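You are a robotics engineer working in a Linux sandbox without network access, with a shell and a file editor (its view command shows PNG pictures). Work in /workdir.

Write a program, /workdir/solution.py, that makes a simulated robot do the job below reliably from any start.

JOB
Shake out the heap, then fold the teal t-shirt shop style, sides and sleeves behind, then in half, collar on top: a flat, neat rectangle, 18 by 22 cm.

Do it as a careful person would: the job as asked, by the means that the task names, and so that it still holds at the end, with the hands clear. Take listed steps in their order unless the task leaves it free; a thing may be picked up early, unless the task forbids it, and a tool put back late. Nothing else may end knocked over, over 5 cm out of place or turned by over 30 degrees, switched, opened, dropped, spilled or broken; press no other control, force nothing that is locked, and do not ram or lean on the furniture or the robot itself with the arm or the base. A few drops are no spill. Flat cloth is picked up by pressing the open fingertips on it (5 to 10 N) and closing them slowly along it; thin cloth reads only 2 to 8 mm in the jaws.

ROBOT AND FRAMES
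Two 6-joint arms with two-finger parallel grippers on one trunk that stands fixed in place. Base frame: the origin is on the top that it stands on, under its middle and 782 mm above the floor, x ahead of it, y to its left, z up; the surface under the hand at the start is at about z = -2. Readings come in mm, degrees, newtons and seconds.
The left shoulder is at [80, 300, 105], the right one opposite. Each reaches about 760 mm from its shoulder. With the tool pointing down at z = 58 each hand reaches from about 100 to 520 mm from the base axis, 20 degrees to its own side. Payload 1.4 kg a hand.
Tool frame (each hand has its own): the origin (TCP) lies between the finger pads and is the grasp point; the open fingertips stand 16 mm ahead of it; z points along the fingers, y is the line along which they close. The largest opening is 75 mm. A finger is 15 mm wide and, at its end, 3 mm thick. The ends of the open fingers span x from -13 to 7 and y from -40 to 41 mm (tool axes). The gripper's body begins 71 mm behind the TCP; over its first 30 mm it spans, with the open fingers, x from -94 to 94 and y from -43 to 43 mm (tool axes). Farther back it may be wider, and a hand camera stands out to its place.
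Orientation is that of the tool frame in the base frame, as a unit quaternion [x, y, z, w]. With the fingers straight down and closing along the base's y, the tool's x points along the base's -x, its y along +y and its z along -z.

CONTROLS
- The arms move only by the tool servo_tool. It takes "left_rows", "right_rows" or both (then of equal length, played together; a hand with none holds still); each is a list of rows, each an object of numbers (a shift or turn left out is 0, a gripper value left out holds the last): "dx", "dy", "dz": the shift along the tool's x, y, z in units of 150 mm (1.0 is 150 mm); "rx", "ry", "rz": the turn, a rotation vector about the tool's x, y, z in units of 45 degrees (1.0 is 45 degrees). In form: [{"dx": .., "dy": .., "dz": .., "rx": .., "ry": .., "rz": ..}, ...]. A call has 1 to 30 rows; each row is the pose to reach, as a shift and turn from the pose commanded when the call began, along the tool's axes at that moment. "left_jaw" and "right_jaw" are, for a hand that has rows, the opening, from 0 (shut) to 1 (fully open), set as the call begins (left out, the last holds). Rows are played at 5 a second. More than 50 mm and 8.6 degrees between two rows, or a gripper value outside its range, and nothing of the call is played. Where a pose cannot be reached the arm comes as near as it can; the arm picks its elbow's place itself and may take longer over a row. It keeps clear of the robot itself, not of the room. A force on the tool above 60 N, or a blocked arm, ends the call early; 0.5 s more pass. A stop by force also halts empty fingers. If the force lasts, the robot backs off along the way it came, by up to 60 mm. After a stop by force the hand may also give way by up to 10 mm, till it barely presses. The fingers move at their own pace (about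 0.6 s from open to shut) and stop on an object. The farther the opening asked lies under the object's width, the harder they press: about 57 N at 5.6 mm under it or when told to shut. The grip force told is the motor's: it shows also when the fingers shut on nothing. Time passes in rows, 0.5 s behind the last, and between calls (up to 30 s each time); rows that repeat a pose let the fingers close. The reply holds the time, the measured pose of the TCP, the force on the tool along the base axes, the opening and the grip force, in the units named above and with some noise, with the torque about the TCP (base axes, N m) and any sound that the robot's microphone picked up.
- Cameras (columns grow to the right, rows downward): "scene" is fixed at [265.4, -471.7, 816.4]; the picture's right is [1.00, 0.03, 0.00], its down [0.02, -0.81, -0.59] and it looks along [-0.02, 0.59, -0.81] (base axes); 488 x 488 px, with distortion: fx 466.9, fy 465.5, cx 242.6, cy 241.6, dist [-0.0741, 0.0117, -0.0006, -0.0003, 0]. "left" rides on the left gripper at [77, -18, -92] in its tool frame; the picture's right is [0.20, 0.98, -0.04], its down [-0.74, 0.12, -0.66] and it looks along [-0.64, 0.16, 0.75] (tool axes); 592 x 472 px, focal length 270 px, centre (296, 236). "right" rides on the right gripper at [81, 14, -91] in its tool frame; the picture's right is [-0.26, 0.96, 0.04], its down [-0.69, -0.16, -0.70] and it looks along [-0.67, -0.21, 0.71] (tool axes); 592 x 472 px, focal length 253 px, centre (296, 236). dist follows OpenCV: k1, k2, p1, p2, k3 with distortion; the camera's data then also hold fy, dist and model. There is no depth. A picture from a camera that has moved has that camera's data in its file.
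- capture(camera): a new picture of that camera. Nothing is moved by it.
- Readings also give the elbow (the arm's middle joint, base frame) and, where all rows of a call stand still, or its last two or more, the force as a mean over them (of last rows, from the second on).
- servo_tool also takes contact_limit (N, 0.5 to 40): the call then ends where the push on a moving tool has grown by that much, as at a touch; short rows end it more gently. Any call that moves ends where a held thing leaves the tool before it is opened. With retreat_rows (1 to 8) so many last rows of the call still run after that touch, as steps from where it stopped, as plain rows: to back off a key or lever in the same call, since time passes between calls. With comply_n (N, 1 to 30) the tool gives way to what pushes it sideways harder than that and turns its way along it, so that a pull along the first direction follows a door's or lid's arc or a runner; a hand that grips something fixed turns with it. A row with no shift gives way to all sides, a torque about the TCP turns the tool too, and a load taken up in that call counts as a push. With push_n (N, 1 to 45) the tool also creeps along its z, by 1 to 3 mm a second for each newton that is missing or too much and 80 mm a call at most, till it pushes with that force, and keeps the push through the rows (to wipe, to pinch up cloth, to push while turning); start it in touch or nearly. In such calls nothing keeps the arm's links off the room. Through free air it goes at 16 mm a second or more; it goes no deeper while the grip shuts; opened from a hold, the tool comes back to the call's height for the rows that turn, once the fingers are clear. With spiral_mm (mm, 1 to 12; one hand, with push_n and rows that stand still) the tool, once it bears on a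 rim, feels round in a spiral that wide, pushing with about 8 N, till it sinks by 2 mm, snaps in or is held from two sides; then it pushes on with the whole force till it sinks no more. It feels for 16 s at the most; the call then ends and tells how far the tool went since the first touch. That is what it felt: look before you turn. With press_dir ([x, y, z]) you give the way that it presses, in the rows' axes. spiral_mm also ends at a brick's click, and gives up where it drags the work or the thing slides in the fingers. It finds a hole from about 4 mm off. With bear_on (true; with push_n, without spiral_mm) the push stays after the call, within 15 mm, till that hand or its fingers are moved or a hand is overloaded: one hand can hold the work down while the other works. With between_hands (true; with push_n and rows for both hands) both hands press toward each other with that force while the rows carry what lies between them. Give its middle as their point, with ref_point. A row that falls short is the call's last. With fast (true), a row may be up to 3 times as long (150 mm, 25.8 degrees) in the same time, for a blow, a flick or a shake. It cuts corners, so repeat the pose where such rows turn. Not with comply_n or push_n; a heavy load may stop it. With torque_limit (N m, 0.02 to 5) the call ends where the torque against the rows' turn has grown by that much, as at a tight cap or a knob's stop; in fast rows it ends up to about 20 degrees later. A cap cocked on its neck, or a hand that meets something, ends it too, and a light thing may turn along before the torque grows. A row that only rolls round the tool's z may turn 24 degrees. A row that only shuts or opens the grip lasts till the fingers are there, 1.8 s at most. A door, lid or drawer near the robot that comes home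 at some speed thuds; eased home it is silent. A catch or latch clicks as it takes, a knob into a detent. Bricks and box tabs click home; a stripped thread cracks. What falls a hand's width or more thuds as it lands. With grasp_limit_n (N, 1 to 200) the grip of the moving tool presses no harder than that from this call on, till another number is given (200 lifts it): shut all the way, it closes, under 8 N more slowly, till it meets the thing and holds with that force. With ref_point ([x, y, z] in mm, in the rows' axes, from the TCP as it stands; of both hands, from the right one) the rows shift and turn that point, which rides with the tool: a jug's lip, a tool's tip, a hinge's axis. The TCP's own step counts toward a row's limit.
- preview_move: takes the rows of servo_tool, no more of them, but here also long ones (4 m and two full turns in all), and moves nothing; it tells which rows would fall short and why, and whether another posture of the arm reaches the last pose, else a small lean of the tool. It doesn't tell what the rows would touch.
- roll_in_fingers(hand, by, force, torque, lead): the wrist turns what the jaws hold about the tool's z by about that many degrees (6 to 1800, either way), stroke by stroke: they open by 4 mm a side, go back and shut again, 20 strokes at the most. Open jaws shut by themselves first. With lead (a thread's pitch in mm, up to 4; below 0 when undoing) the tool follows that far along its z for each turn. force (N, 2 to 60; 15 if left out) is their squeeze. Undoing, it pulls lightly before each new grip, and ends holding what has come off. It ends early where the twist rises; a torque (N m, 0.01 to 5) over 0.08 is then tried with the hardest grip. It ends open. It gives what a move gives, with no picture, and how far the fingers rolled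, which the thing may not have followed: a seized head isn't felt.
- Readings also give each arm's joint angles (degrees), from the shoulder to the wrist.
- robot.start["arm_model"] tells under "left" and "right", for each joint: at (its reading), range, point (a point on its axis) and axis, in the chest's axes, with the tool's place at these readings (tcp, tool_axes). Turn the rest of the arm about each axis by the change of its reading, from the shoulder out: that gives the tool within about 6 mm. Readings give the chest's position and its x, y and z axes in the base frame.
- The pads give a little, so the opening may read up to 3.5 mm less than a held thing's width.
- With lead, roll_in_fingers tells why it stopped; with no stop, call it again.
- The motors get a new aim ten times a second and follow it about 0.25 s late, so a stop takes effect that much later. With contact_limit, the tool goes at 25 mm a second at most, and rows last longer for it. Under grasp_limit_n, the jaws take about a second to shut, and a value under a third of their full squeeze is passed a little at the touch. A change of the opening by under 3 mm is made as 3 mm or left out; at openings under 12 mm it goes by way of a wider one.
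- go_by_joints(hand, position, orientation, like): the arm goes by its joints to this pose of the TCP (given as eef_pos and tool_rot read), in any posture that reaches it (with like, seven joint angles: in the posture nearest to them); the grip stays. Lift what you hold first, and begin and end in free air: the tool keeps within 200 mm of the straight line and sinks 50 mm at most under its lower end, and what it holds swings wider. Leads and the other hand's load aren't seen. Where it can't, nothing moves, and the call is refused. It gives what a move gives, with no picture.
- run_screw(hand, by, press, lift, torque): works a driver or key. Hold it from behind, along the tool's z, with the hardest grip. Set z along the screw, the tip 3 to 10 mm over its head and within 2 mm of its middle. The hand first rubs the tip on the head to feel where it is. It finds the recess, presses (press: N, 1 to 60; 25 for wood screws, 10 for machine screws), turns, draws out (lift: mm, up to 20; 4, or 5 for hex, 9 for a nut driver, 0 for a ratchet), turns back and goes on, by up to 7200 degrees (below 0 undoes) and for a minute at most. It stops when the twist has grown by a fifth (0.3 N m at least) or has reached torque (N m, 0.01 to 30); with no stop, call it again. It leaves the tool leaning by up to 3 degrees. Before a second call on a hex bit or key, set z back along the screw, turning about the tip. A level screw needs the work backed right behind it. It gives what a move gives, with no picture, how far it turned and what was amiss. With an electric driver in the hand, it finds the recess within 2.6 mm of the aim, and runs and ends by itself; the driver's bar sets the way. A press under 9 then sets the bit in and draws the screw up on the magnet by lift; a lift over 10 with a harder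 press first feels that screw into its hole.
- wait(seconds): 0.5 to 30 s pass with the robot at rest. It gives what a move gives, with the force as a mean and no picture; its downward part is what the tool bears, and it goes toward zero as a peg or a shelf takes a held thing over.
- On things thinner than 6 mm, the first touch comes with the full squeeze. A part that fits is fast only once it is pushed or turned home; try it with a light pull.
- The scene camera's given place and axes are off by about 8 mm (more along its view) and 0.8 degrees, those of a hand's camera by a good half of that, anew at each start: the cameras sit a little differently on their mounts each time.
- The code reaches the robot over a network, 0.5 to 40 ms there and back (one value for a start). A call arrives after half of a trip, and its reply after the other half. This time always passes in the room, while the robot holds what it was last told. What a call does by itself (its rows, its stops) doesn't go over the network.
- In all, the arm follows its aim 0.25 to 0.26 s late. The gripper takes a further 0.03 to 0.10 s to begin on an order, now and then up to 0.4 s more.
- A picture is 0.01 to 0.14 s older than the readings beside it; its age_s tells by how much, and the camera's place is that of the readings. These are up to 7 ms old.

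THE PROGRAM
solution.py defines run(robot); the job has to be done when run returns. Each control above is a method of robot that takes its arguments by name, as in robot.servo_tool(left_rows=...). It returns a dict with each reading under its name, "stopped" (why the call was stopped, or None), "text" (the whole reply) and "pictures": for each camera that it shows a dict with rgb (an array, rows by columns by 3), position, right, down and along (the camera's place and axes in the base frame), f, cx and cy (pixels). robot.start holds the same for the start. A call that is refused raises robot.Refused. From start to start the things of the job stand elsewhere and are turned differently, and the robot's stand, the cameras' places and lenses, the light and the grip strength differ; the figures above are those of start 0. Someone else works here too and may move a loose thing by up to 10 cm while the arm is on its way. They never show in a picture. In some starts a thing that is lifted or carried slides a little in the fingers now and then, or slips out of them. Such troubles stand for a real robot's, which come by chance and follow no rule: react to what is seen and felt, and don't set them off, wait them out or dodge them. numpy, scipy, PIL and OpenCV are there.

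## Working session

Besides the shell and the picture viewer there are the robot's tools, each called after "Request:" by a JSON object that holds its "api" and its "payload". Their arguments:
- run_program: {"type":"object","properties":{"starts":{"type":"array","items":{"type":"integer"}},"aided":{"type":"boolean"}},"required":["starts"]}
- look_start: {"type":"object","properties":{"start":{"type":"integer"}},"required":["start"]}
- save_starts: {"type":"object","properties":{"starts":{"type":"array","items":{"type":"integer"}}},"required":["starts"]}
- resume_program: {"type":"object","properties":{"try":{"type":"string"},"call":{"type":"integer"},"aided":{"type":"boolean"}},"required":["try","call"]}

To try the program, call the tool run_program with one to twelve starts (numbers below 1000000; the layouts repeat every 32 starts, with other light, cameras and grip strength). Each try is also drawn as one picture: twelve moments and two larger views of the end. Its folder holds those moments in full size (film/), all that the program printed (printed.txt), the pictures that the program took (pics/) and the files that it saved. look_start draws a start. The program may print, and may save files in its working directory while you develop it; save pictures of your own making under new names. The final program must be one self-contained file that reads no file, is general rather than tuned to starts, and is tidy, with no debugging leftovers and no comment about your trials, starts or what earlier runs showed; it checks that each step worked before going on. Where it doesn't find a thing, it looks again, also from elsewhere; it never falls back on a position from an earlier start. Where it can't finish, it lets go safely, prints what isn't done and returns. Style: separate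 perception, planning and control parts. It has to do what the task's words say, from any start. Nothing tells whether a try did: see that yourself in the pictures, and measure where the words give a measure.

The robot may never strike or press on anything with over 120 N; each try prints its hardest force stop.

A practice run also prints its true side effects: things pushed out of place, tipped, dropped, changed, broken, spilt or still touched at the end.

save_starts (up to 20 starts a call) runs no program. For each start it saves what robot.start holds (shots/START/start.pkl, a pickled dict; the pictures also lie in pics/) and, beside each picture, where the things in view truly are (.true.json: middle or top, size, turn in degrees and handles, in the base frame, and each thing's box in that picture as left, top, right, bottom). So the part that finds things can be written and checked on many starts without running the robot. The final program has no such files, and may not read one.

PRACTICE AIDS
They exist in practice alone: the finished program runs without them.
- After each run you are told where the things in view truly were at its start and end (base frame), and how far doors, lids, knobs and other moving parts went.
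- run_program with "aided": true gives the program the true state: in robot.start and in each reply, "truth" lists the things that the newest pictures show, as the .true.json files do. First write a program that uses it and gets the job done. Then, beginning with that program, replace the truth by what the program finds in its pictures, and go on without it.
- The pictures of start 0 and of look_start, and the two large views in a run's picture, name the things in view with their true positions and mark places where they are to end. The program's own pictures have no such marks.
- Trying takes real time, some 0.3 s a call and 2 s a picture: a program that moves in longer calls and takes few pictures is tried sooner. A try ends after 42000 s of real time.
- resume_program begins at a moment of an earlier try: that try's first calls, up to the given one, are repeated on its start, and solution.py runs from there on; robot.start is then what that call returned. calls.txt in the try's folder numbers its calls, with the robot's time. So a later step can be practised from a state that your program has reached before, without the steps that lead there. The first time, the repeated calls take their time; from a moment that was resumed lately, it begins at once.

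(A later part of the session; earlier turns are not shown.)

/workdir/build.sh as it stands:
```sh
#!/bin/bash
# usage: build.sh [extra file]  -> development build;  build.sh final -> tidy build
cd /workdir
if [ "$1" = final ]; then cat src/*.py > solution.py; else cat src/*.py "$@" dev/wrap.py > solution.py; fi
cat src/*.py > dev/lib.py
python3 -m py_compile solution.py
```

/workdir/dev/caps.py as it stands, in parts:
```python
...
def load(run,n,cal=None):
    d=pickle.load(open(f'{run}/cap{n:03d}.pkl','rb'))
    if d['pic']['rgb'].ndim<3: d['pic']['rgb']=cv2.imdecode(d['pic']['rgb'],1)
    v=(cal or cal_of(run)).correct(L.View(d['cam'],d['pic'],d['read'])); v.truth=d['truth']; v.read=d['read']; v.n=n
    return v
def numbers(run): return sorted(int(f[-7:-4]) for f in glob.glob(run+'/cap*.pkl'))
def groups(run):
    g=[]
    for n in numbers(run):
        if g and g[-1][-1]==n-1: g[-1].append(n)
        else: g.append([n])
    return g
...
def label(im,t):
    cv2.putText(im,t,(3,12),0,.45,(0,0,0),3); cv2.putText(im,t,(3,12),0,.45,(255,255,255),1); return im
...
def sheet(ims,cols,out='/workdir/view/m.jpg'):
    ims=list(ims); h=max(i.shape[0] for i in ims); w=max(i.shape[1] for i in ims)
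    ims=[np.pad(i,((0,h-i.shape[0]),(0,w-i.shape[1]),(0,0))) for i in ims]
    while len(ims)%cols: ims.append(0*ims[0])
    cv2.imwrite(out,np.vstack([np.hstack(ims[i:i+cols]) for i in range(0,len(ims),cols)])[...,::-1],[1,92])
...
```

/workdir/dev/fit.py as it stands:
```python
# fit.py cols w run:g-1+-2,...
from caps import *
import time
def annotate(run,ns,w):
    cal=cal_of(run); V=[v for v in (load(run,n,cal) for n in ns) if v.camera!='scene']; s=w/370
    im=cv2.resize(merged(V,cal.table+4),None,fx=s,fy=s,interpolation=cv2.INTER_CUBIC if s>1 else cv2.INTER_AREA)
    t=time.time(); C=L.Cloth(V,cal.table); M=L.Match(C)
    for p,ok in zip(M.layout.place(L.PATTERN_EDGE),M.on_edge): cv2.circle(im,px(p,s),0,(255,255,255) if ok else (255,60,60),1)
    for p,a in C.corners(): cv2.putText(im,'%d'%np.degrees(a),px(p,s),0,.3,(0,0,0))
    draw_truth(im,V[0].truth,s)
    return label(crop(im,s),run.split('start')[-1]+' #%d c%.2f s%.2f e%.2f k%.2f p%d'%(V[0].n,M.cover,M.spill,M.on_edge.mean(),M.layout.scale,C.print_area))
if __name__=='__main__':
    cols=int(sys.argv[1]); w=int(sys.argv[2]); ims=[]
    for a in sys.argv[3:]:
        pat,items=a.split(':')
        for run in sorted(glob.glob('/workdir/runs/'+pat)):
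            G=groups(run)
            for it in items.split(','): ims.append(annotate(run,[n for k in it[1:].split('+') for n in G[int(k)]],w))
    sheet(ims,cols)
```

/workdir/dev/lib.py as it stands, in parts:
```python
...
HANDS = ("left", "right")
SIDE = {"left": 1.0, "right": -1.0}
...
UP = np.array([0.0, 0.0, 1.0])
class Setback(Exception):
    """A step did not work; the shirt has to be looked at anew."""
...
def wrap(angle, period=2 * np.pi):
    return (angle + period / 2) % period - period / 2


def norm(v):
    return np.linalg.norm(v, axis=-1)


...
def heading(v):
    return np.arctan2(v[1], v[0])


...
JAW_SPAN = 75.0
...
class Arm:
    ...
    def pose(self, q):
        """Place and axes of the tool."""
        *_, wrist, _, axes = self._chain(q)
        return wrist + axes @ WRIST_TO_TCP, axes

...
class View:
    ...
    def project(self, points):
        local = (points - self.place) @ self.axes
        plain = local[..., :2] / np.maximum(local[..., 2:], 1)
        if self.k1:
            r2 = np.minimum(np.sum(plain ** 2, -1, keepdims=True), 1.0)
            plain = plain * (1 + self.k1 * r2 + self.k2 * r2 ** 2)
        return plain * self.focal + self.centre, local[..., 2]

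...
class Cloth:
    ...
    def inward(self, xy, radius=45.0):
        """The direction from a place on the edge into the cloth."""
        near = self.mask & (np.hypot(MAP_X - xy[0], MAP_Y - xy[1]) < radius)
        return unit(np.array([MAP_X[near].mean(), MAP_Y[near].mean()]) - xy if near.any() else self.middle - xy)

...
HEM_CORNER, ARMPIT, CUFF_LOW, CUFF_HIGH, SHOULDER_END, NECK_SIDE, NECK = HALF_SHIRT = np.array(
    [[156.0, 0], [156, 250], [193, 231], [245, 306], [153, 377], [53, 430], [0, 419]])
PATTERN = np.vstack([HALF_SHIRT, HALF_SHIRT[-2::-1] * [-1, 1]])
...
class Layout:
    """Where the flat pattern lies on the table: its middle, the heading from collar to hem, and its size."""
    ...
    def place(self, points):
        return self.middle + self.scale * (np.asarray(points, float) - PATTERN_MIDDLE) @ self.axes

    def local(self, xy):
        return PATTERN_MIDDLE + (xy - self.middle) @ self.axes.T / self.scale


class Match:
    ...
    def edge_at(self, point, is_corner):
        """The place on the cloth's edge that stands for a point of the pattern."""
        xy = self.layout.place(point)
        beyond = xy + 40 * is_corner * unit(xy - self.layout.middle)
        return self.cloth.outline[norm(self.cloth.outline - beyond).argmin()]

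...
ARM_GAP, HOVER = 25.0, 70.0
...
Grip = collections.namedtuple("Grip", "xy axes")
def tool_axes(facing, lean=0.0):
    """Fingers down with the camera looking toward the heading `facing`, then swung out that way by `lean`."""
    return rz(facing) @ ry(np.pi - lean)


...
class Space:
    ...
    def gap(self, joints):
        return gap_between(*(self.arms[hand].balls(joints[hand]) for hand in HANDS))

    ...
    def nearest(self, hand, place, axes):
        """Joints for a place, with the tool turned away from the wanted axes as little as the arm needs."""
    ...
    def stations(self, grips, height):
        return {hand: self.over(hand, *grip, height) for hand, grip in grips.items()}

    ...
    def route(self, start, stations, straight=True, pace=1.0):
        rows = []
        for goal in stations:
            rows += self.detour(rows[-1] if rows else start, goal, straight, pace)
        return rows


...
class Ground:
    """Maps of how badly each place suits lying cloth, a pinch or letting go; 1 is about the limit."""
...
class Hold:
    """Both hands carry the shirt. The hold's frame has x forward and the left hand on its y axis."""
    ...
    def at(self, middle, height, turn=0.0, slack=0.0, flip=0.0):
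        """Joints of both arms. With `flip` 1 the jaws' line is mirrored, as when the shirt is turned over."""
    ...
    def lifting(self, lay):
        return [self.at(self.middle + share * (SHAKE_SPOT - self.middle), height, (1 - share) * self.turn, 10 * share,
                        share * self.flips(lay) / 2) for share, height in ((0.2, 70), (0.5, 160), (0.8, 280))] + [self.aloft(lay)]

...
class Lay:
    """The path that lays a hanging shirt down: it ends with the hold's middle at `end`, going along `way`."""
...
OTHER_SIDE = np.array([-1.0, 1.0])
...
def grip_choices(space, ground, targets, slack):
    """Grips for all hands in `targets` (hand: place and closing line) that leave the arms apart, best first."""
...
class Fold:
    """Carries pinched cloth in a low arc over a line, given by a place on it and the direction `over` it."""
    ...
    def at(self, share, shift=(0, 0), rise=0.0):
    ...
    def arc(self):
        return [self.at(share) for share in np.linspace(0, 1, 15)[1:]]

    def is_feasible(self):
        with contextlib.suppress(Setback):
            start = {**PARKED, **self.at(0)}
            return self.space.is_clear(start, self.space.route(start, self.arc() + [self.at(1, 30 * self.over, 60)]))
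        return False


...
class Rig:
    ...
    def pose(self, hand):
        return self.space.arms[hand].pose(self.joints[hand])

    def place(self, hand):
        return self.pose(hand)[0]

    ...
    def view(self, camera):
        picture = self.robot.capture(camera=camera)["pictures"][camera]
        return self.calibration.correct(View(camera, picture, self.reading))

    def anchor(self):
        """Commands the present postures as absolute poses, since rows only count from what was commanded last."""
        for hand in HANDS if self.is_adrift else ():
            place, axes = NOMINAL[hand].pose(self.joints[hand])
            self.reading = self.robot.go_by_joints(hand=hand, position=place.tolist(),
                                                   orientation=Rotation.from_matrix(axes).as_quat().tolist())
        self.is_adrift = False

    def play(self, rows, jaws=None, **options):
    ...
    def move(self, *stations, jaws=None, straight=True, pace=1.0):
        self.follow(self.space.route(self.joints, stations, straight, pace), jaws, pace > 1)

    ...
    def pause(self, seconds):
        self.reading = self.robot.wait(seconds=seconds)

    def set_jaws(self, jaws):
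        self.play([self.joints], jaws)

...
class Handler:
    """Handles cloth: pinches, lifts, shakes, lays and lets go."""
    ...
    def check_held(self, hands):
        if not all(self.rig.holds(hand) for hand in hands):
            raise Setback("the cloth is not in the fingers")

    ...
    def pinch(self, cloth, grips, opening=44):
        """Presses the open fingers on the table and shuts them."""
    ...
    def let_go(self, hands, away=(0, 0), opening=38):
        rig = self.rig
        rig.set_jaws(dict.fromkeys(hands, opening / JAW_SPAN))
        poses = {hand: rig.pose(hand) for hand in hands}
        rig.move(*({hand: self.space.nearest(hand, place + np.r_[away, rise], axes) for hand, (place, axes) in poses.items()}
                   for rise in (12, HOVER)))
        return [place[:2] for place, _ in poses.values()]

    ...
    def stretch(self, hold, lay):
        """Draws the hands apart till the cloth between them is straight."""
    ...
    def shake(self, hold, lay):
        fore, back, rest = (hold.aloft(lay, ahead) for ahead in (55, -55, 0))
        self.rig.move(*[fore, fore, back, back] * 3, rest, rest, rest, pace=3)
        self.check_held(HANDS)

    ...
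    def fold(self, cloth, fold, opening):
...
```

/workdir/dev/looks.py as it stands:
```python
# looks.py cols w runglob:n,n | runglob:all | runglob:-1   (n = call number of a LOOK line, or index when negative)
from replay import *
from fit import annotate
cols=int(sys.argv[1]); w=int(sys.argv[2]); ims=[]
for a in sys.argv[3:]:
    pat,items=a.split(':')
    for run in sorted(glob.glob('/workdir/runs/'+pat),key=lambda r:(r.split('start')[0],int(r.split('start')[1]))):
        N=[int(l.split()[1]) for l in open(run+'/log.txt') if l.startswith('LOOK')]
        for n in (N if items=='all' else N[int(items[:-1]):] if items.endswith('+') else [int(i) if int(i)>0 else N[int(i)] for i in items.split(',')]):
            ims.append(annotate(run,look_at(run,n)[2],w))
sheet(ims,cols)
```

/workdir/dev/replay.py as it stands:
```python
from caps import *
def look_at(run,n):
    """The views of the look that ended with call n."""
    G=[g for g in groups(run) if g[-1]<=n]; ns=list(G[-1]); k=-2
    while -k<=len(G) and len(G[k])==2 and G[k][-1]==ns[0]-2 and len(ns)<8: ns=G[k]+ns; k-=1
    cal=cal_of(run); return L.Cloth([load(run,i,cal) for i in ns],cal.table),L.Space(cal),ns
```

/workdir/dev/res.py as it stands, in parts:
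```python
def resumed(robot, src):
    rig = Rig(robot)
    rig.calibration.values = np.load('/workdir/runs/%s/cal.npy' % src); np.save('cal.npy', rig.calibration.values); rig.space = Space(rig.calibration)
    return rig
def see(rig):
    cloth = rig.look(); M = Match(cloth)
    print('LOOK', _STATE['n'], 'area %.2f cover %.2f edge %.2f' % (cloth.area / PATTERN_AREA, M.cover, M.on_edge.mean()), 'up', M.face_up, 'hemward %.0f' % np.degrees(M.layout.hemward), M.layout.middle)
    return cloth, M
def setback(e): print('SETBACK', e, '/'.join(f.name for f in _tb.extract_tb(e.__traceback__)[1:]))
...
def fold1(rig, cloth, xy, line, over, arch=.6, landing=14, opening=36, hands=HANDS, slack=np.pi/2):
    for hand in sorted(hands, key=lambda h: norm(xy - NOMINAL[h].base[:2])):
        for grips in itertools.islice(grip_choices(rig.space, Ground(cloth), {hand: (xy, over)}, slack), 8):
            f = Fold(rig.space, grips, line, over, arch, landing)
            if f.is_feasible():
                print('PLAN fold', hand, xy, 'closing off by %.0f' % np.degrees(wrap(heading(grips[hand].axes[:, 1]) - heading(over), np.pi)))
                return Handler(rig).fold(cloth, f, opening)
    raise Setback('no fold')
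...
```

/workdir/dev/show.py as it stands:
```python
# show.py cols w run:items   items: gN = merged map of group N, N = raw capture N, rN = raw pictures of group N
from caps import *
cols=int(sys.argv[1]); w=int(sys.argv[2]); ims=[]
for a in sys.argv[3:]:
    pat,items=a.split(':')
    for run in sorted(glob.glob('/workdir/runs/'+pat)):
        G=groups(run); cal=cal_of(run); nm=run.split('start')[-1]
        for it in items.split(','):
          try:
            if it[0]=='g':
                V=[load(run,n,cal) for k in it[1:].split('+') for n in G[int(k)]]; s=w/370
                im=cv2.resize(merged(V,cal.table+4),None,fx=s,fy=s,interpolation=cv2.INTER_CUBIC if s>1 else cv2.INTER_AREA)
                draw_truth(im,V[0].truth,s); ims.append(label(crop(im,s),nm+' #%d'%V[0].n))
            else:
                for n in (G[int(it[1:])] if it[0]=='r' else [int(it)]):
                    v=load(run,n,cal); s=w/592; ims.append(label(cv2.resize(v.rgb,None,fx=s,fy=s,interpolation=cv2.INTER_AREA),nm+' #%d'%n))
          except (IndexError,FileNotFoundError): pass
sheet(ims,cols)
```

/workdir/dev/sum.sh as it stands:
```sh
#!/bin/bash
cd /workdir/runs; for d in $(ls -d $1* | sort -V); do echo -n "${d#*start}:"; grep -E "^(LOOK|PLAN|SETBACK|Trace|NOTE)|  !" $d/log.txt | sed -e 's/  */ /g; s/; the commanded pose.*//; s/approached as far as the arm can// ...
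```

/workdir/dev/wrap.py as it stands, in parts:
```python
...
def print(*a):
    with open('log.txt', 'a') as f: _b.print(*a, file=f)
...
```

View /workdir/view/m.jpg

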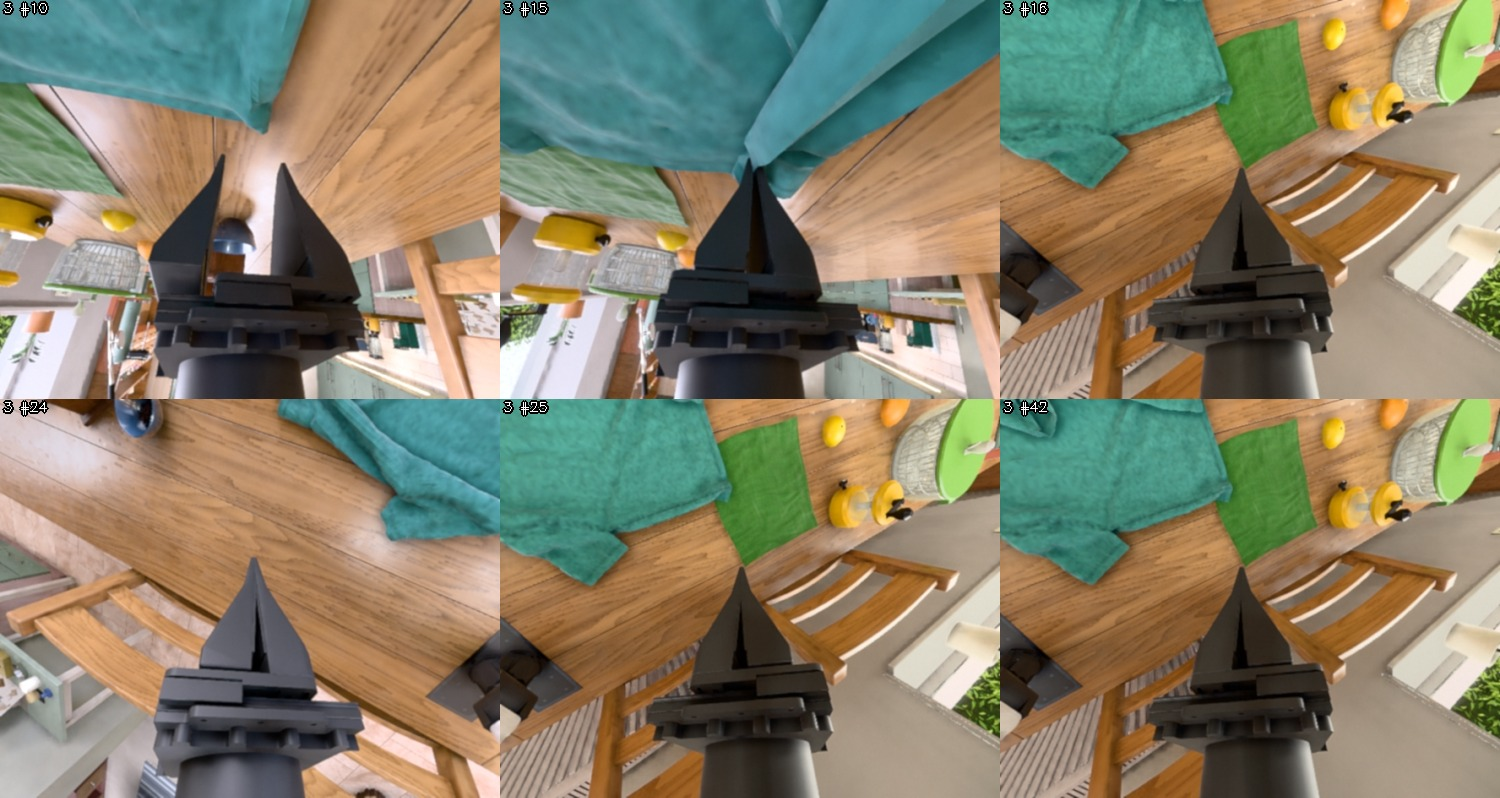

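```bash
cd /workdir && cat >> dev/res.py <<'E'
def shoulder_hold(rig, cloth, M, target, share=.7):
    """Pinches the shoulders (same face up afterwards), lifts, stretches and shakes."""
    H = Handler(rig); S = rig.space; P = NECK_SIDE + share * (SHOULDER_END - NECK_SIDE)
    pts = sorted([P, P * OTHER_SIDE], key=lambda p: -M.layout.place(p)[1]); targets = {}
    for h, p in zip(HANDS, pts):
        tip = M.edge_at(p, False); inw = cloth.inward(tip); targets[h] = (tip + 14 * inw, inw)
    grips = next(grip_choices(S, Ground(cloth), targets, np.pi / 2)); print('closing', [np.degrees(wrap(heading(g.axes[:, 1]) - M.layout.hemward, np.pi)) for g in grips.values()])
    lay = Lay(target, dict(zip(HANDS, pts)), PATTERN); hold = Hold(S, grips, cloth.middle)
    H.pinch(cloth, grips); rig.move(*hold.lifting(lay)); H.stretch(hold, lay); H.shake(hold, lay)
    return H, hold, lay
E
cat > dev/e.py <<'E'
def run(robot):
    rig = resumed(robot, '018_start3'); cloth, M = see(rig)
    H, hold, lay = shoulder_hold(rig, cloth, M, Layout((340, 40), np.radians(60)))
    st = lambda back, z: hold.at(lay.end - back * lay.way, z, lay.turn)
    D = lay.depth; print('span', hold.span, 'depth', D)
    rig.view('scene')
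    for b0 in (D, D - 30, D - 60, D - 90):
        try: first = st(b0, D + 45); break
        except Setback: pass
    print('b0', b0)
    rig.move(first); rig.pause(1); rig.view('scene'); rig.move(st(b0 - 10, D - 10))
    for b in (220, 150, 100, 50, 0):
        rig.move(st(b, max(b - 10, 10))); rig.view('scene')
    H.let_go(HANDS, 12 * lay.way); see(rig)
E
./build.sh dev/res.py dev/e.py
```

```text
(no output)
```

Request:
{"api": "resume_program", "payload": {"try": "018_start3", "call": 125, "aided": true}}

```text
start 3: the program ran to its end; ended at 192 s after 35 calls; force stops 0; side effects: child tee is still touched; picture: runs/021_start3/film.png
truly, at the start (base frame, mm): teal t-shirt middle [401.0, 243.0, 26.0], its own corners (two of the hem, then the upper outer ends) [[421.0, 250.0, 1.0], [451.0, 286.0, 28.0], [434.0, 326.0, 0.0], [367.0, 203.0, 0.0]], the middle of its top edge [345.0, 316.0, 5.0], 20% lying open; green napkin middle [671.0, -177.0, -1.0], its own corners [[808.0, -311.0, -1.0], [807.0, -51.0, 0.0], [544.0, -48.0, -1.0], [545.0, -309.0, 0.0]], 100% lying open
truly, at the end (base frame, mm): teal t-shirt middle [319.0, 4.0, 5.0], its own corners (two of the hem, then the upper outer ends) [[303.0, 268.0, 1.0], [555.0, 115.0, 7.0], [404.0, -153.0, 4.0], [156.0, 31.0, 3.0]], the middle of its top edge [217.0, -145.0, 1.0], 83% lying open; green napkin middle [668.0, -183.0, -1.0], its own corners [[813.0, -308.0, -1.0], [795.0, -48.0, 0.0], [532.0, -64.0, 0.0], [550.0, -323.0, 0.0]], 100% lying open; far left chair middle [245.0, -346.0, -254.0], turned -175.0 degrees
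self.follow(self.space.route(self.joints, stations, straight, pace), jaws, pace > 1)
    ~~~~~~~~~~~^^^^^^^^^^^^^^^^^^^^^^^^^^^^^^^^^^^^^^^^^^^^^^^^^^^^^^^^^^^^^^^^^^^^^^^^^
  File "solution.py", line 1135, in follow
    raise Setback("the way is not clear")
<run_path>.Setback: the way is not clear
```

```bash
cd /workdir/dev && grep -vE "^  #" ../runs/021*/log.txt | head -5; cat > sc.py <<'E'
# sc.py cols w run [x0 y0 x1 y1]: all scene captures, cropped
from caps import *
cols,w=int(sys.argv[1]),int(sys.argv[2]); run='/workdir/runs/'+sys.argv[3]; b=list(map(int,sys.argv[4:8])) or [130,60,460,400]; ims=[]
for n in numbers(run):
    d=pickle.load(open(f'{run}/cap{n:03d}.pkl','rb'))
    if d['cam']=='scene':
        im=cv2.imdecode(d['pic']['rgb'],1)[b[1]:b[3],b[0]:b[2]]; s=w/im.shape[1]; ims.append(label(cv2.resize(im,None,fx=s,fy=s,interpolation=cv2.INTER_CUBIC),'#%d'%n))
sheet(ims,cols)
E
python3 sc.py 4 380 021_start3
```

```text
LOOK 8 area 0.89 cover 0.92 edge 0.72 up False hemward 358 [371.6  -5.2]
closing [np.float64(-41.52156355064649), np.float64(27.817676402040505)]
span 247.20291249590667 depth 392.90000000000003
b0 362.90000000000003
Traceback (most recent call last):
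```

View /workdir/view/m.jpg

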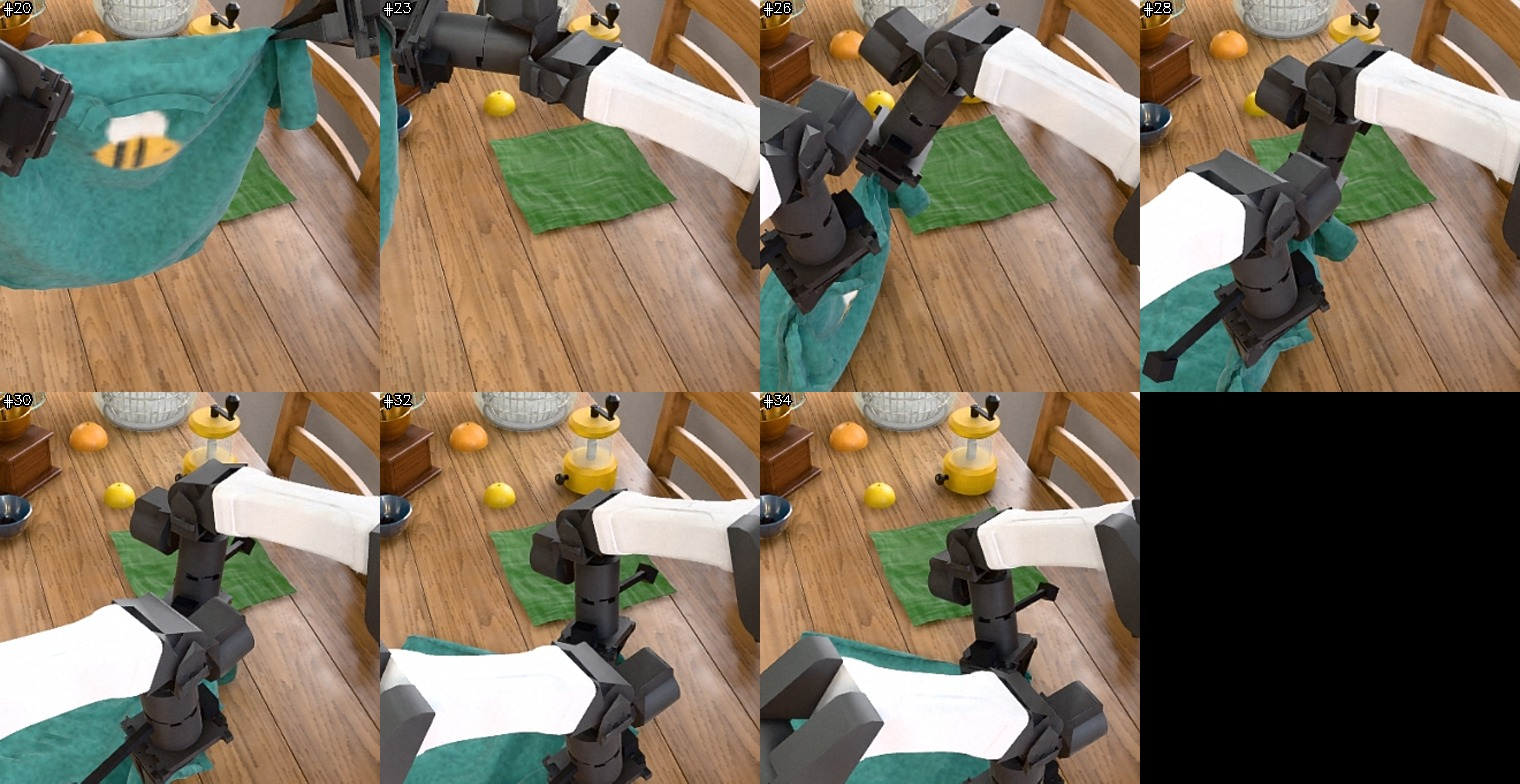

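```bash
cd /workdir && tail -3 runs/021_start3/calls.txt | cut -c1-150; cat >> dev/res.py <<'E'
def fold2(rig, cloth, xys, line, over, arch=1.1, landing=14, opening=36, slack=np.pi/2, closing=None):
    xys = sorted(xys, key=lambda p: -p[1])
    for grips in itertools.islice(grip_choices(rig.space, Ground(cloth), {h: (xy, over if closing is None else closing) for h, xy in zip(HANDS, xys)}, slack), 30):
        f = Fold(rig.space, grips, line, over, arch, landing)
        if f.is_feasible():
            print('PLAN fold2', xys, 'closing off by', [round(np.degrees(wrap(heading(g.axes[:, 1]) - heading(over), np.pi))) for g in grips.values()])
            return Handler(rig).fold(cloth, f, opening)
    raise Setback('no fold')
def rise(rig, dz=70):
    rig.anchor()
    for h in HANDS:
        p, R = rig.pose(h); rig.play(rig.space.route(rig.joints, [{h: rig.space.nearest(h, p + UP * dz, R)}]))
E
cat > dev/e.py <<'E'
def run(robot):
    rig = resumed(robot, '018_start3'); rise(rig); cloth, M = see(rig); Y = M.layout; out = Y.axes[0]
    near = lambda uv: cloth.outline[norm(cloth.outline - Y.place(uv)).argmin()]
    try: fold2(rig, cloth, [near((-170, 30)) + 8 * out, near((-260, 270)) + 10 * out], Y.place((-88, 0)), out); cloth, M = see(rig)
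    except Setback as e: setback(e)
    fold1(rig, cloth, near((170, 30)) - 8 * out, Y.place((88, 0)), -out, arch=1.3); cloth, M = see(rig)
    fold1(rig, cloth, near((260, 270)) - 10 * out, Y.place((90, 0)), -out, arch=1.0); cloth, M = see(rig)
E
./build.sh dev/res.py dev/e.py
```

```text
158 190.6 s servo_tool
159 190.6 s capture
160 191.6 s servo_tool
```

Request:
{"api": "resume_program", "payload": {"try": "021_start3", "call": 160, "aided": true}}

```text
start 3: the program ran to its end; ended at 245 s after 62 calls; force stops 0; side effects: none; picture: runs/022_start3/film.png
truly, at the start (base frame, mm): teal t-shirt middle [401.0, 243.0, 26.0], its own corners (two of the hem, then the upper outer ends) [[421.0, 250.0, 1.0], [451.0, 286.0, 28.0], [434.0, 326.0, 0.0], [367.0, 203.0, 0.0]], the middle of its top edge [345.0, 316.0, 5.0], 20% lying open; green napkin middle [671.0, -177.0, -1.0], its own corners [[808.0, -311.0, -1.0], [807.0, -51.0, 0.0], [544.0, -48.0, -1.0], [545.0, -309.0, 0.0]], 100% lying open
truly, at the end (base frame, mm): teal t-shirt middle [319.0, 16.0, 9.0], its own corners (two of the hem, then the upper outer ends) [[411.0, 208.0, 12.0], [421.0, 183.0, 9.0], [283.0, -49.0, 9.0], [287.0, -23.0, 18.0]], the middle of its top edge [220.0, -149.0, 1.0], 45% lying open; green napkin middle [668.0, -183.0, -1.0], its own corners [[813.0, -308.0, -1.0], [795.0, -48.0, 0.0], [532.0, -64.0, 0.0], [550.0, -323.0, 0.0]], 100% lying open
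```

```bash
cd /workdir/dev; ./sum.sh 022; grep PLAN ../runs/022*/log.txt; python3 looks.py 4 380 '022_start3:all'
```

```text
3: #10[.91 F 58] fold2 #28[.70 F 58] fold #45[.56 N 46] fold #62[.46 N 239]
PLAN fold2 [array([552.7,  93.5]), array([ 451.3, -149.2])] closing off by [-30, 0]
PLAN fold left [306.7 240.6] closing off by 0
PLAN fold left [157.1  64.3] closing off by -0
```

View /workdir/view/m.jpg

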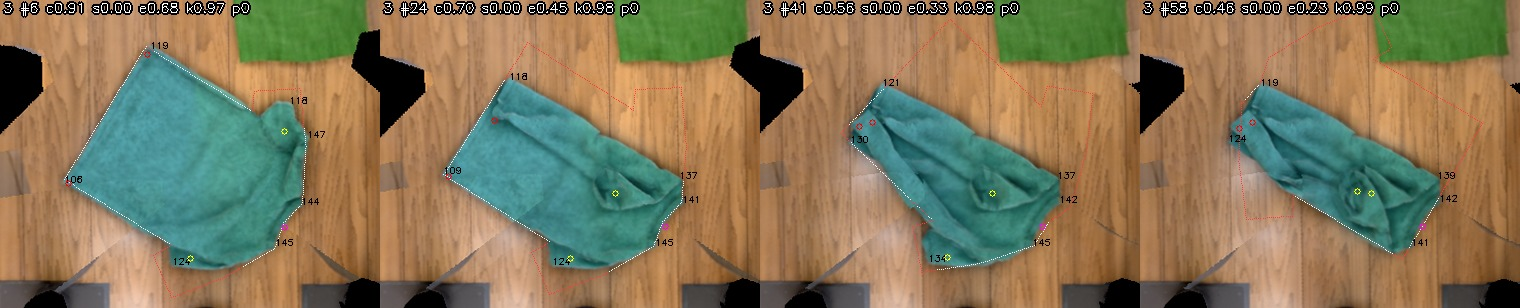

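```bash
cd /workdir/dev && cat > zoom.py <<'E'
# zoom.py cols w run:n,n|all|-2+ : close merged views, centred on the cloth
from replay import *
cols=int(sys.argv[1]); w=int(sys.argv[2]); ims=[]; half=int(os.environ.get('H',260))
for a in sys.argv[3:]:
    pat,items=a.split(':')
    for run in sorted(glob.glob('/workdir/runs/'+pat),key=lambda r:(r.split('start')[0],int(r.split('start')[1]))):
        N=[int(l.split()[1]) for l in open(run+'/log.txt') if l.startswith('LOOK')]
        for n in (N if items=='all' else N[int(items[:-1]):] if items.endswith('+') else [int(i) if int(i)>0 else N[int(i)] for i in items.split(',')]):
            C,S,ns=look_at(run,n); g=np.linspace(half,-half,w); X,Y=np.meshgrid(C.middle[0]+g,C.middle[1]+g,indexing='ij'); acc=0; W=0
            for v in C.views:
                p,d=v.project(np.dstack([X,Y,0*X+S.table+8])); p[d<1]=-9
                f=cv2.remap(np.dstack([v.rgb,v.free]),p.astype(np.float32),None,cv2.INTER_CUBIC)
                k=(f[...,3]>250)*(1e-6 if v.camera=='scene' else 1)*(300/(200+np.hypot(X-v.place[0],Y-v.place[1])))**30; acc=acc+f[...,:3]*k[...,None]; W=W+k
            im=(acc/np.maximum(W,1e-40)[...,None]).astype(np.uint8); t=C.views[0].truth
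            P=lambda p:tuple(int((half-(p[i]-C.middle[i]))*w/2/half) for i in (1,0))
            if t:
                for p,c in zip(t['own_corners']+[t['neck']],[(255,0,0),(255,0,0),(255,255,0),(255,255,0),(255,0,255)]): cv2.circle(im,P(p),3,c,1)
            (_,wh,_)=cv2.minAreaRect(C.outline.astype(np.float32))
            ims.append(label(im,run.split('start')[-1]+' #%d %dx%d fill %.2f'%(n,min(wh),max(wh),C.area/wh[0]/wh[1])+(' h%d'%(t['top_z']-S.table) if t else '')))
sheet(ims,cols)
E
python3 zoom.py 3 500 '022_start3:-3+'; grep -E "^  #(1[4-9]|2[0-3]|3[2-9]|40) " ../runs/022*/log.txt | cut -c1-170
```

```text
  #14 t204.2 w254 l[544 95 14] F[0 -1 12] w36.0 r[446 -158 15] F[2 0 16] w36.0 | [303 268 1][555 114 5][404 -152 3][156 31 3][217 -152 1] 0.84 30
  #15 t205.3 w261 l[545 98 14] F[-0 -2 12] w2.3 r[440 -156 15] F[-3 -0 14] w2.2 | [317 268 1][560 106 12][410 -154 3][156 31 3][218 -154 1] 0.84 29
  #16 t206.3 w267 l[545 95 21] F[-2 2 -1] w2.2 r[447 -157 22] F[-2 -0 1] w2.2 | [317 268 1][560 102 15][413 -154 2][156 31 3][219 -154 1] 0.84 29
  #17 t209.6 w286 l[443 155 28] F[1 -2 1] w2.2 r[274 -53 26] F[-1 -0 2] w2.2 | [317 268 1][443 169 21][284 -60 10][156 31 3][219 -154 1] 0.65 38
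  #21 t210.6 w295 l[443 155 27] F[-1 0 1] w30.2 r[274 -53 25] F[2 1 -0] w30.1 | [317 268 1][441 171 21][287 -63 11][156 31 3][219 -154 1] 0.65 35
  #22 t211.9 w303 l[418 173 84] F[-2 1 -1] w30.2 r[249 -38 83] F[-0 -1 -2] w30.1 | [317 268 1][425 178 13][283 -57 9][156 31 3][219 -154 1] 0.65 36
  #23 t214.5 w307 l[273 126 356] F[1 -0 1] w30.2 r[273 -126 355] F[-1 -1 -2] w30.1 | [317 268 1][425 178 13][283 -57 9][156 31 3][219 -154 1] 0.65 36
  #32 t219.6 w323 l[315 228 14] F[0 -1 21] w2.9 r[431 -214 329] F[-2 -0 -1] w0.0 | [334 259 10][423 179 13][283 -57 9][156 31 3][219 -154 1] 0.63 36
  #33 t220.5 w331 l[305 234 20] F[0 -1 -2] w2.9 r[431 -214 329] F[-2 0 -0] w0.0 | [323 265 13][413 188 13][282 -53 9][156 31 3][220 -153 1] 0.63 36
  #34 t223.8 w352 l[389 183 26] F[1 0 2] w2.9 r[431 -214 329] F[0 -1 -0] w0.0 | [410 213 15][416 186 9][283 -52 9][159 37 4][220 -149 1] 0.53 36
  #38 t224.8 w361 l[389 183 26] F[0 -0 1] w29.9 r[431 -214 329] F[-0 1 -1] w0.0 | [409 210 10][420 184 7][283 -52 9][159 37 4][220 -149 1] 0.53 36
  #39 t225.9 w367 l[415 169 84] F[-1 1 -1] w29.9 r[431 -214 329] F[0 0 -2] w0.0 | [414 207 15][422 183 8][283 -52 9][159 37 4][220 -149 1] 0.54 36
  #40 t227.3 w371 l[274 124 355] F[0 -1 2] w29.9 r[273 -125 357] F[1 -0 2] w0.0 | [414 207 15][422 183 8][283 -52 9][159 37 4][220 -149 1] 0.54 36
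```

View /workdir/view/m.jpg

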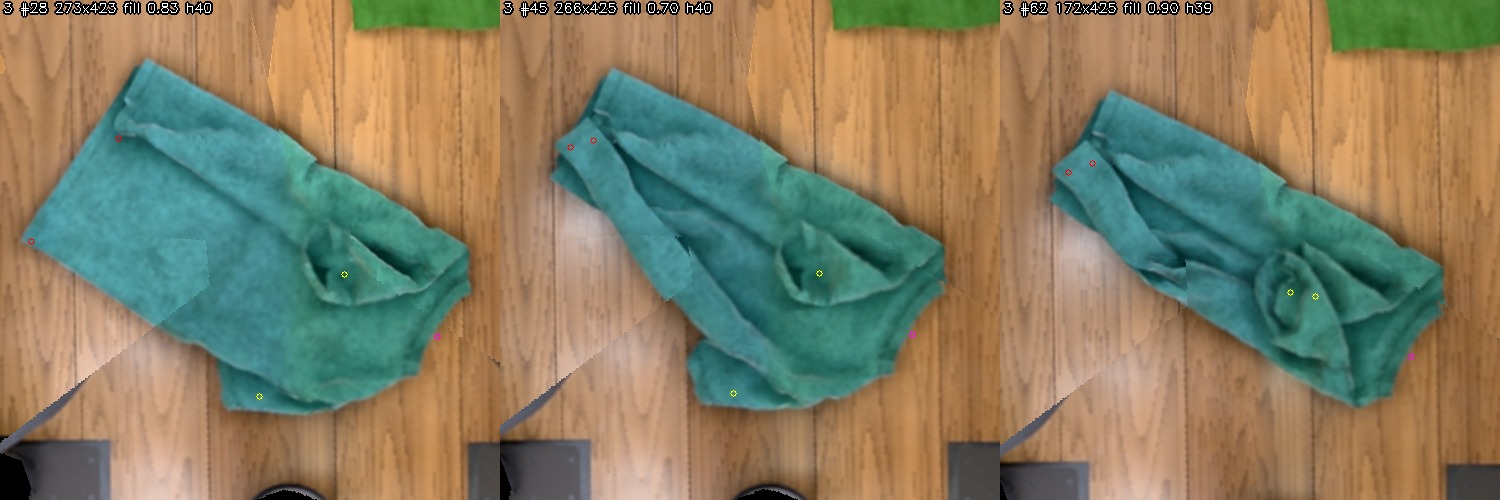

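```bash
cd /workdir && for s in 0 3 14; do grep -E "^  #" runs/018_start$s/log.txt | tail -1 | sed 's/.*|//'; done; cat >> dev/res.py <<'E'
def do_fold(rig, cloth, f, opening, wipe=((6, 6), (12, 20), (12, 60)), caps=()):
    H = Handler(rig); H.pinch(cloth, f.grips, opening); arc = f.arc()
    rig.move(*arc[:7])
    for c in caps: rig.view(c)
    rig.move(*arc[7:]); H.check_held(f.grips)
    for c in caps: rig.view(c)
    rig.set_jaws(dict.fromkeys(f.grips, 24 / JAW_SPAN))
    rig.play(rig.space.route(rig.joints, [f.at(1, onward * f.over, up) for onward, up in wipe]))
def fold2(rig, cloth, xys, line, over, arch=1.1, landing=14, opening=36, slack=np.pi/2, closing=None, **k):
    xys = sorted(xys, key=lambda p: -p[1])
    for grips in itertools.islice(grip_choices(rig.space, Ground(cloth), {h: (xy, over if closing is None else closing) for h, xy in zip(HANDS, xys)}, slack), 30):
        f = Fold(rig.space, grips, line, over, arch, landing)
        if f.is_feasible():
            print('PLAN fold2', xys, 'closing off by', [round(np.degrees(wrap(heading(g.axes[:, 1]) - heading(over), np.pi))) for g in grips.values()])
            return do_fold(rig, cloth, f, opening, **k)
    raise Setback('no fold')
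def half(rig, cloth, layout, arch=.8, landing=24, opening=36, u=66, inset=12, **k):
    space = rig.space; loc = layout.local(cloth.outline); over = -layout.axes[1]
    top = loc[(loc[:, 1] > 300) & (loc[:, 1] < 380), 0]; mid = (top.min() + top.max()) / 2
    hem = np.median(loc[(loc[:, 1] < 60) & (abs(loc[:, 0] - mid) < 50), 1]); top = loc[:, 1].max()
    line = layout.place((mid, (hem + top) / 2))
    edge = lambda u: cloth.outline[np.argmin(abs(loc[:, 0] - mid - u) + 1e3 * (loc[:, 1] < 300))]
    for lean, twist in itertools.product(np.radians([20, 25, 30, 35, 40, 45]), np.radians([0, 15, -15, 30, -30])):
        grips = {h: Grip(edge(SIDE[h] * u) + inset * over, tool_axes(layout.hemward - SIDE[h] * (np.pi / 2 - twist), lean)) for h in HANDS}
        f = Fold(space, grips, line, over, arch, landing)
        try:
            if space.gap(f.at(0)) > ARM_GAP + 2 and space.gap(space.stations(grips, HOVER)) > ARM_GAP + 2 and f.is_feasible(): print('PLAN two', np.degrees([lean, twist])); return do_fold(rig, cloth, f, opening, **k)
        except Setback: pass
    for hand in HANDS:
        for grips in itertools.islice(grip_choices(space, Ground(cloth), {hand: (edge(0) + inset * over, over)}, np.pi / 4), 8):
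            f = Fold(space, grips, line, over, arch, landing)
            if f.is_feasible(): print('PLAN one', hand); return do_fold(rig, cloth, f, opening, **k)
    raise Setback('no half fold')
E
cat > dev/e.py <<'E'
def run(robot):
    rig = resumed(robot, '018_start3'); rise(rig); cloth, M = see(rig); Y = M.layout; out = Y.axes[0]
    near = lambda uv: cloth.outline[norm(cloth.outline - Y.place(uv)).argmin()]
    for s in (-1, 1):
        fold2(rig, cloth, [near((s * 170, 20)) - 3 * s * out, near((s * 180, 345)) - 3 * s * out], Y.place((s * 98, 0)), -s * out, opening=28, caps=HANDS); cloth, M = see(rig)
    half(rig, cloth, Y, caps=('scene',)); see(rig)
E
./build.sh dev/res.py dev/e.py
```

```text
 [595 124 2][570 -56 16][458 16 19][422 71 27][571 77 19] 0.33 71
 [578 126 2][570 -118 18][488 -72 4][434 78 13][578 -3 14] 0.36 52
 [523 172 3][511 -120 2][537 48 3][516 0 10][495 2 21] 0.35 57
```

Request:
{"api": "resume_program", "payload": {"try": "021_start3", "call": 160, "aided": true}}

```text
start 3: the program ran to its end; ended at 252 s after 68 calls; force stops 0; side effects: none; picture: runs/023_start3/film.png
truly, at the start (base frame, mm): teal t-shirt middle [401.0, 243.0, 26.0], its own corners (two of the hem, then the upper outer ends) [[421.0, 250.0, 1.0], [451.0, 286.0, 28.0], [434.0, 326.0, 0.0], [367.0, 203.0, 0.0]], the middle of its top edge [345.0, 316.0, 5.0], 20% lying open; green napkin middle [671.0, -177.0, -1.0], its own corners [[808.0, -311.0, -1.0], [807.0, -51.0, 0.0], [544.0, -48.0, -1.0], [545.0, -309.0, 0.0]], 100% lying open
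truly, at the end (base frame, mm): teal t-shirt middle [378.0, 109.0, 15.0], its own corners (two of the hem, then the upper outer ends) [[404.0, 190.0, 18.0], [433.0, 160.0, 7.0], [428.0, 64.0, 15.0], [334.0, 135.0, 18.0]], the middle of its top edge [409.0, 161.0, 33.0], 25% lying open; green napkin middle [668.0, -183.0, -1.0], its own corners [[813.0, -308.0, -1.0], [795.0, -48.0, 0.0], [532.0, -64.0, 0.0], [550.0, -323.0, 0.0]], 100% lying open
```

```bash
cd /workdir/dev; ./sum.sh 023; grep PLAN ../runs/023*/log.txt; python3 zoom.py 3 500 '023_start3:-3+'
```

```text
3: #10[.91 F 59] fold2 #30[.75 F 58] fold2 #50[.51 N 61] two #68[.21 N 59]
PLAN fold2 [array([560.2,  98.2]), array([ 414. , -181.6])] closing off by [-30, 0]
PLAN fold2 [array([304.9, 256.3]), array([140.6,  -2.3])] closing off by [0, 0]
PLAN two [ 40. -15.]
```

View /workdir/view/m.jpg

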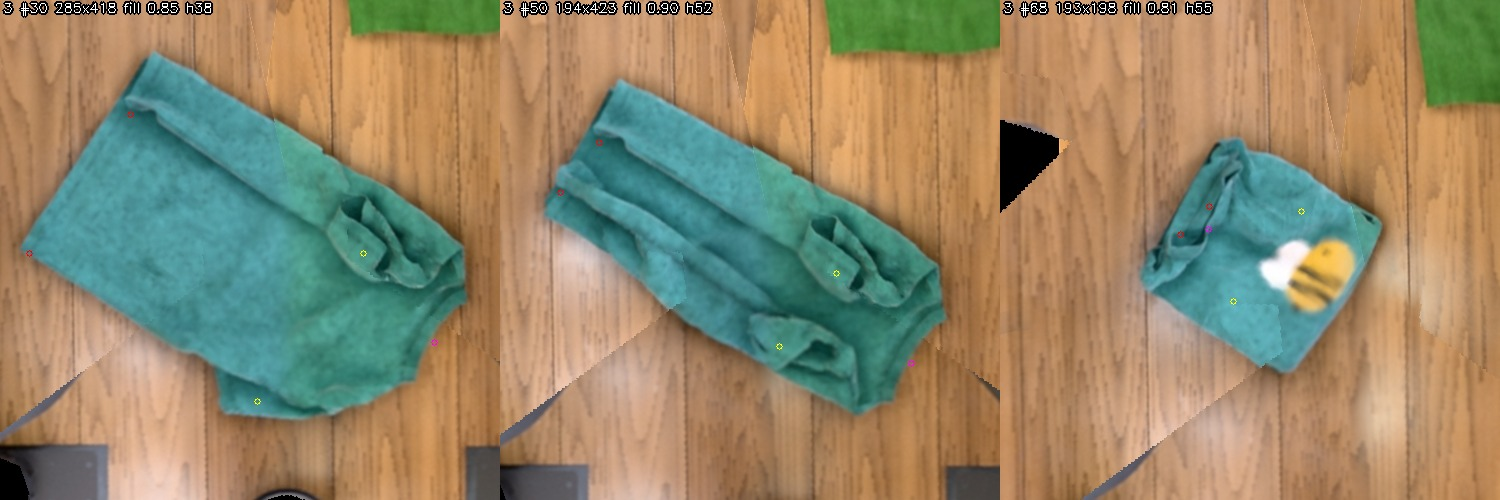

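```bash
cd /workdir/dev && python3 -c "
from caps import *
print(groups('/workdir/runs/023_start3'))"; python3 show.py 4 380 '023_start3:18,19,21,22,38,39,41,42'; grep -E "^  #(3[4-9]|4[0-4]|5[4-9]|6[0-3]) " ../runs/023*/log.txt | cut -c1-170
```

```text
[[6, 7], [9, 10], [12, 13], [18, 19], [21, 22], [26, 27], [29, 30], [32, 33], [38, 39], [41, 42], [46, 47], [49, 50], [52, 53], [58], [60], [64, 65], [67, 68]]
  #34 t220.7 w120 l[300 250 14] F[-2 2 24] w27.8 r[144 -20 16] F[-2 -0 27] w27.8 | [310 268 1][454 163 14][310 -79 10][156 31 2][217 -152 1] 0.69 34
  #35 t222.0 w129 l[309 246 14] F[-1 0 22] w2.3 r[150 -24 16] F[0 -2 28] w2.3 | [313 264 0][451 170 14][310 -76 9][156 30 2][216 -152 1] 0.67 33
  #36 t222.9 w136 l[302 250 20] F[-0 -0 -1] w2.3 r[148 -19 22] F[-0 -2 1] w2.3 | [307 268 1][445 175 14][309 -73 9][156 31 3][215 -151 1] 0.67 33
  #37 t224.8 w149 l[344 226 78] F[-2 1 -1] w2.3 r[193 -45 83] F[0 1 1] w2.3 | [350 243 58][446 175 14][309 -72 9][176 7 42][215 -151 1] 0.58 78
  #40 t226.8 w161 l[387 200 27] F[-1 1 2] w2.3 r[239 -74 26] F[-1 -0 2] w2.3 | [391 218 9][446 175 14][309 -72 9][236 -18 30][215 -150 1] 0.50 53
  #43 t227.8 w169 l[387 200 26] F[1 0 1] w24.2 r[239 -75 25] F[-0 -0 1] w24.2 | [390 216 14][445 175 14][309 -72 9][233 -14 27][215 -150 1] 0.51 50
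  #44 t228.9 w174 l[398 193 84] F[1 -0 -0] w24.2 r[249 -80 83] F[0 -0 -1] w24.2 | [393 215 17][445 175 14][309 -72 9][233 -13 27][215 -150 1] 0.50 49
  #54 t238.7 w194 l[189 -104 18] F[-2 4 13] w36.0 r[303 -180 23] F[7 4 28] w35.8 | [400 204 21][445 175 14][309 -73 9][235 -23 27][225 -161 5] 0.50 49
  #55 t240.2 w209 l[191 -105 17] F[0 4 10] w2.9 r[301 -181 20] F[4 2 20] w1.9 | [401 192 23][440 170 14][302 -82 9][231 -35 27][219 -169 4] 0.48 46
  #56 t241.1 w219 l[185 -97 21] F[1 0 -0] w2.8 r[302 -180 25] F[2 0 0] w1.8 | [401 192 23][440 170 14][301 -82 9][227 -30 26][213 -162 4] 0.49 45
  #57 t243.3 w236 l[271 63 173] F[1 -2 0] w2.8 r[394 -36 167] F[-3 -2 -3] w1.8 | [402 191 23][441 167 15][402 11 24][305 87 48][309 3 160] 0.30 171
  #59 t245.3 w253 l[364 214 32] F[-0 -0 2] w2.8 r[489 117 30] F[-5 -4 -0] w1.8 | [406 190 16][436 160 6][429 65 15][335 137 17][413 169 36] 0.25 41
  #61 t246.3 w262 l[364 214 32] F[-2 -1 -0] w23.8 r[489 118 31] F[-3 -3 -1] w23.8 | [404 189 18][433 160 7][428 64 15][334 135 17][407 160 33] 0.24 42
  #62 t247.4 w271 l[370 225 90] F[-2 0 -2] w23.8 r[494 127 83] F[5 4 2] w23.8 | [404 190 18][433 160 7][428 64 15][334 135 18][409 161 33] 0.25 51
  #63 t250.7 w274 l[273 125 356] F[0 0 -2] w23.8 r[273 -125 356] F[1 0 -1] w23.8 | [404 190 18][433 160 7][428 64 15][334 135 18][409 161 33] 0.25 51
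```

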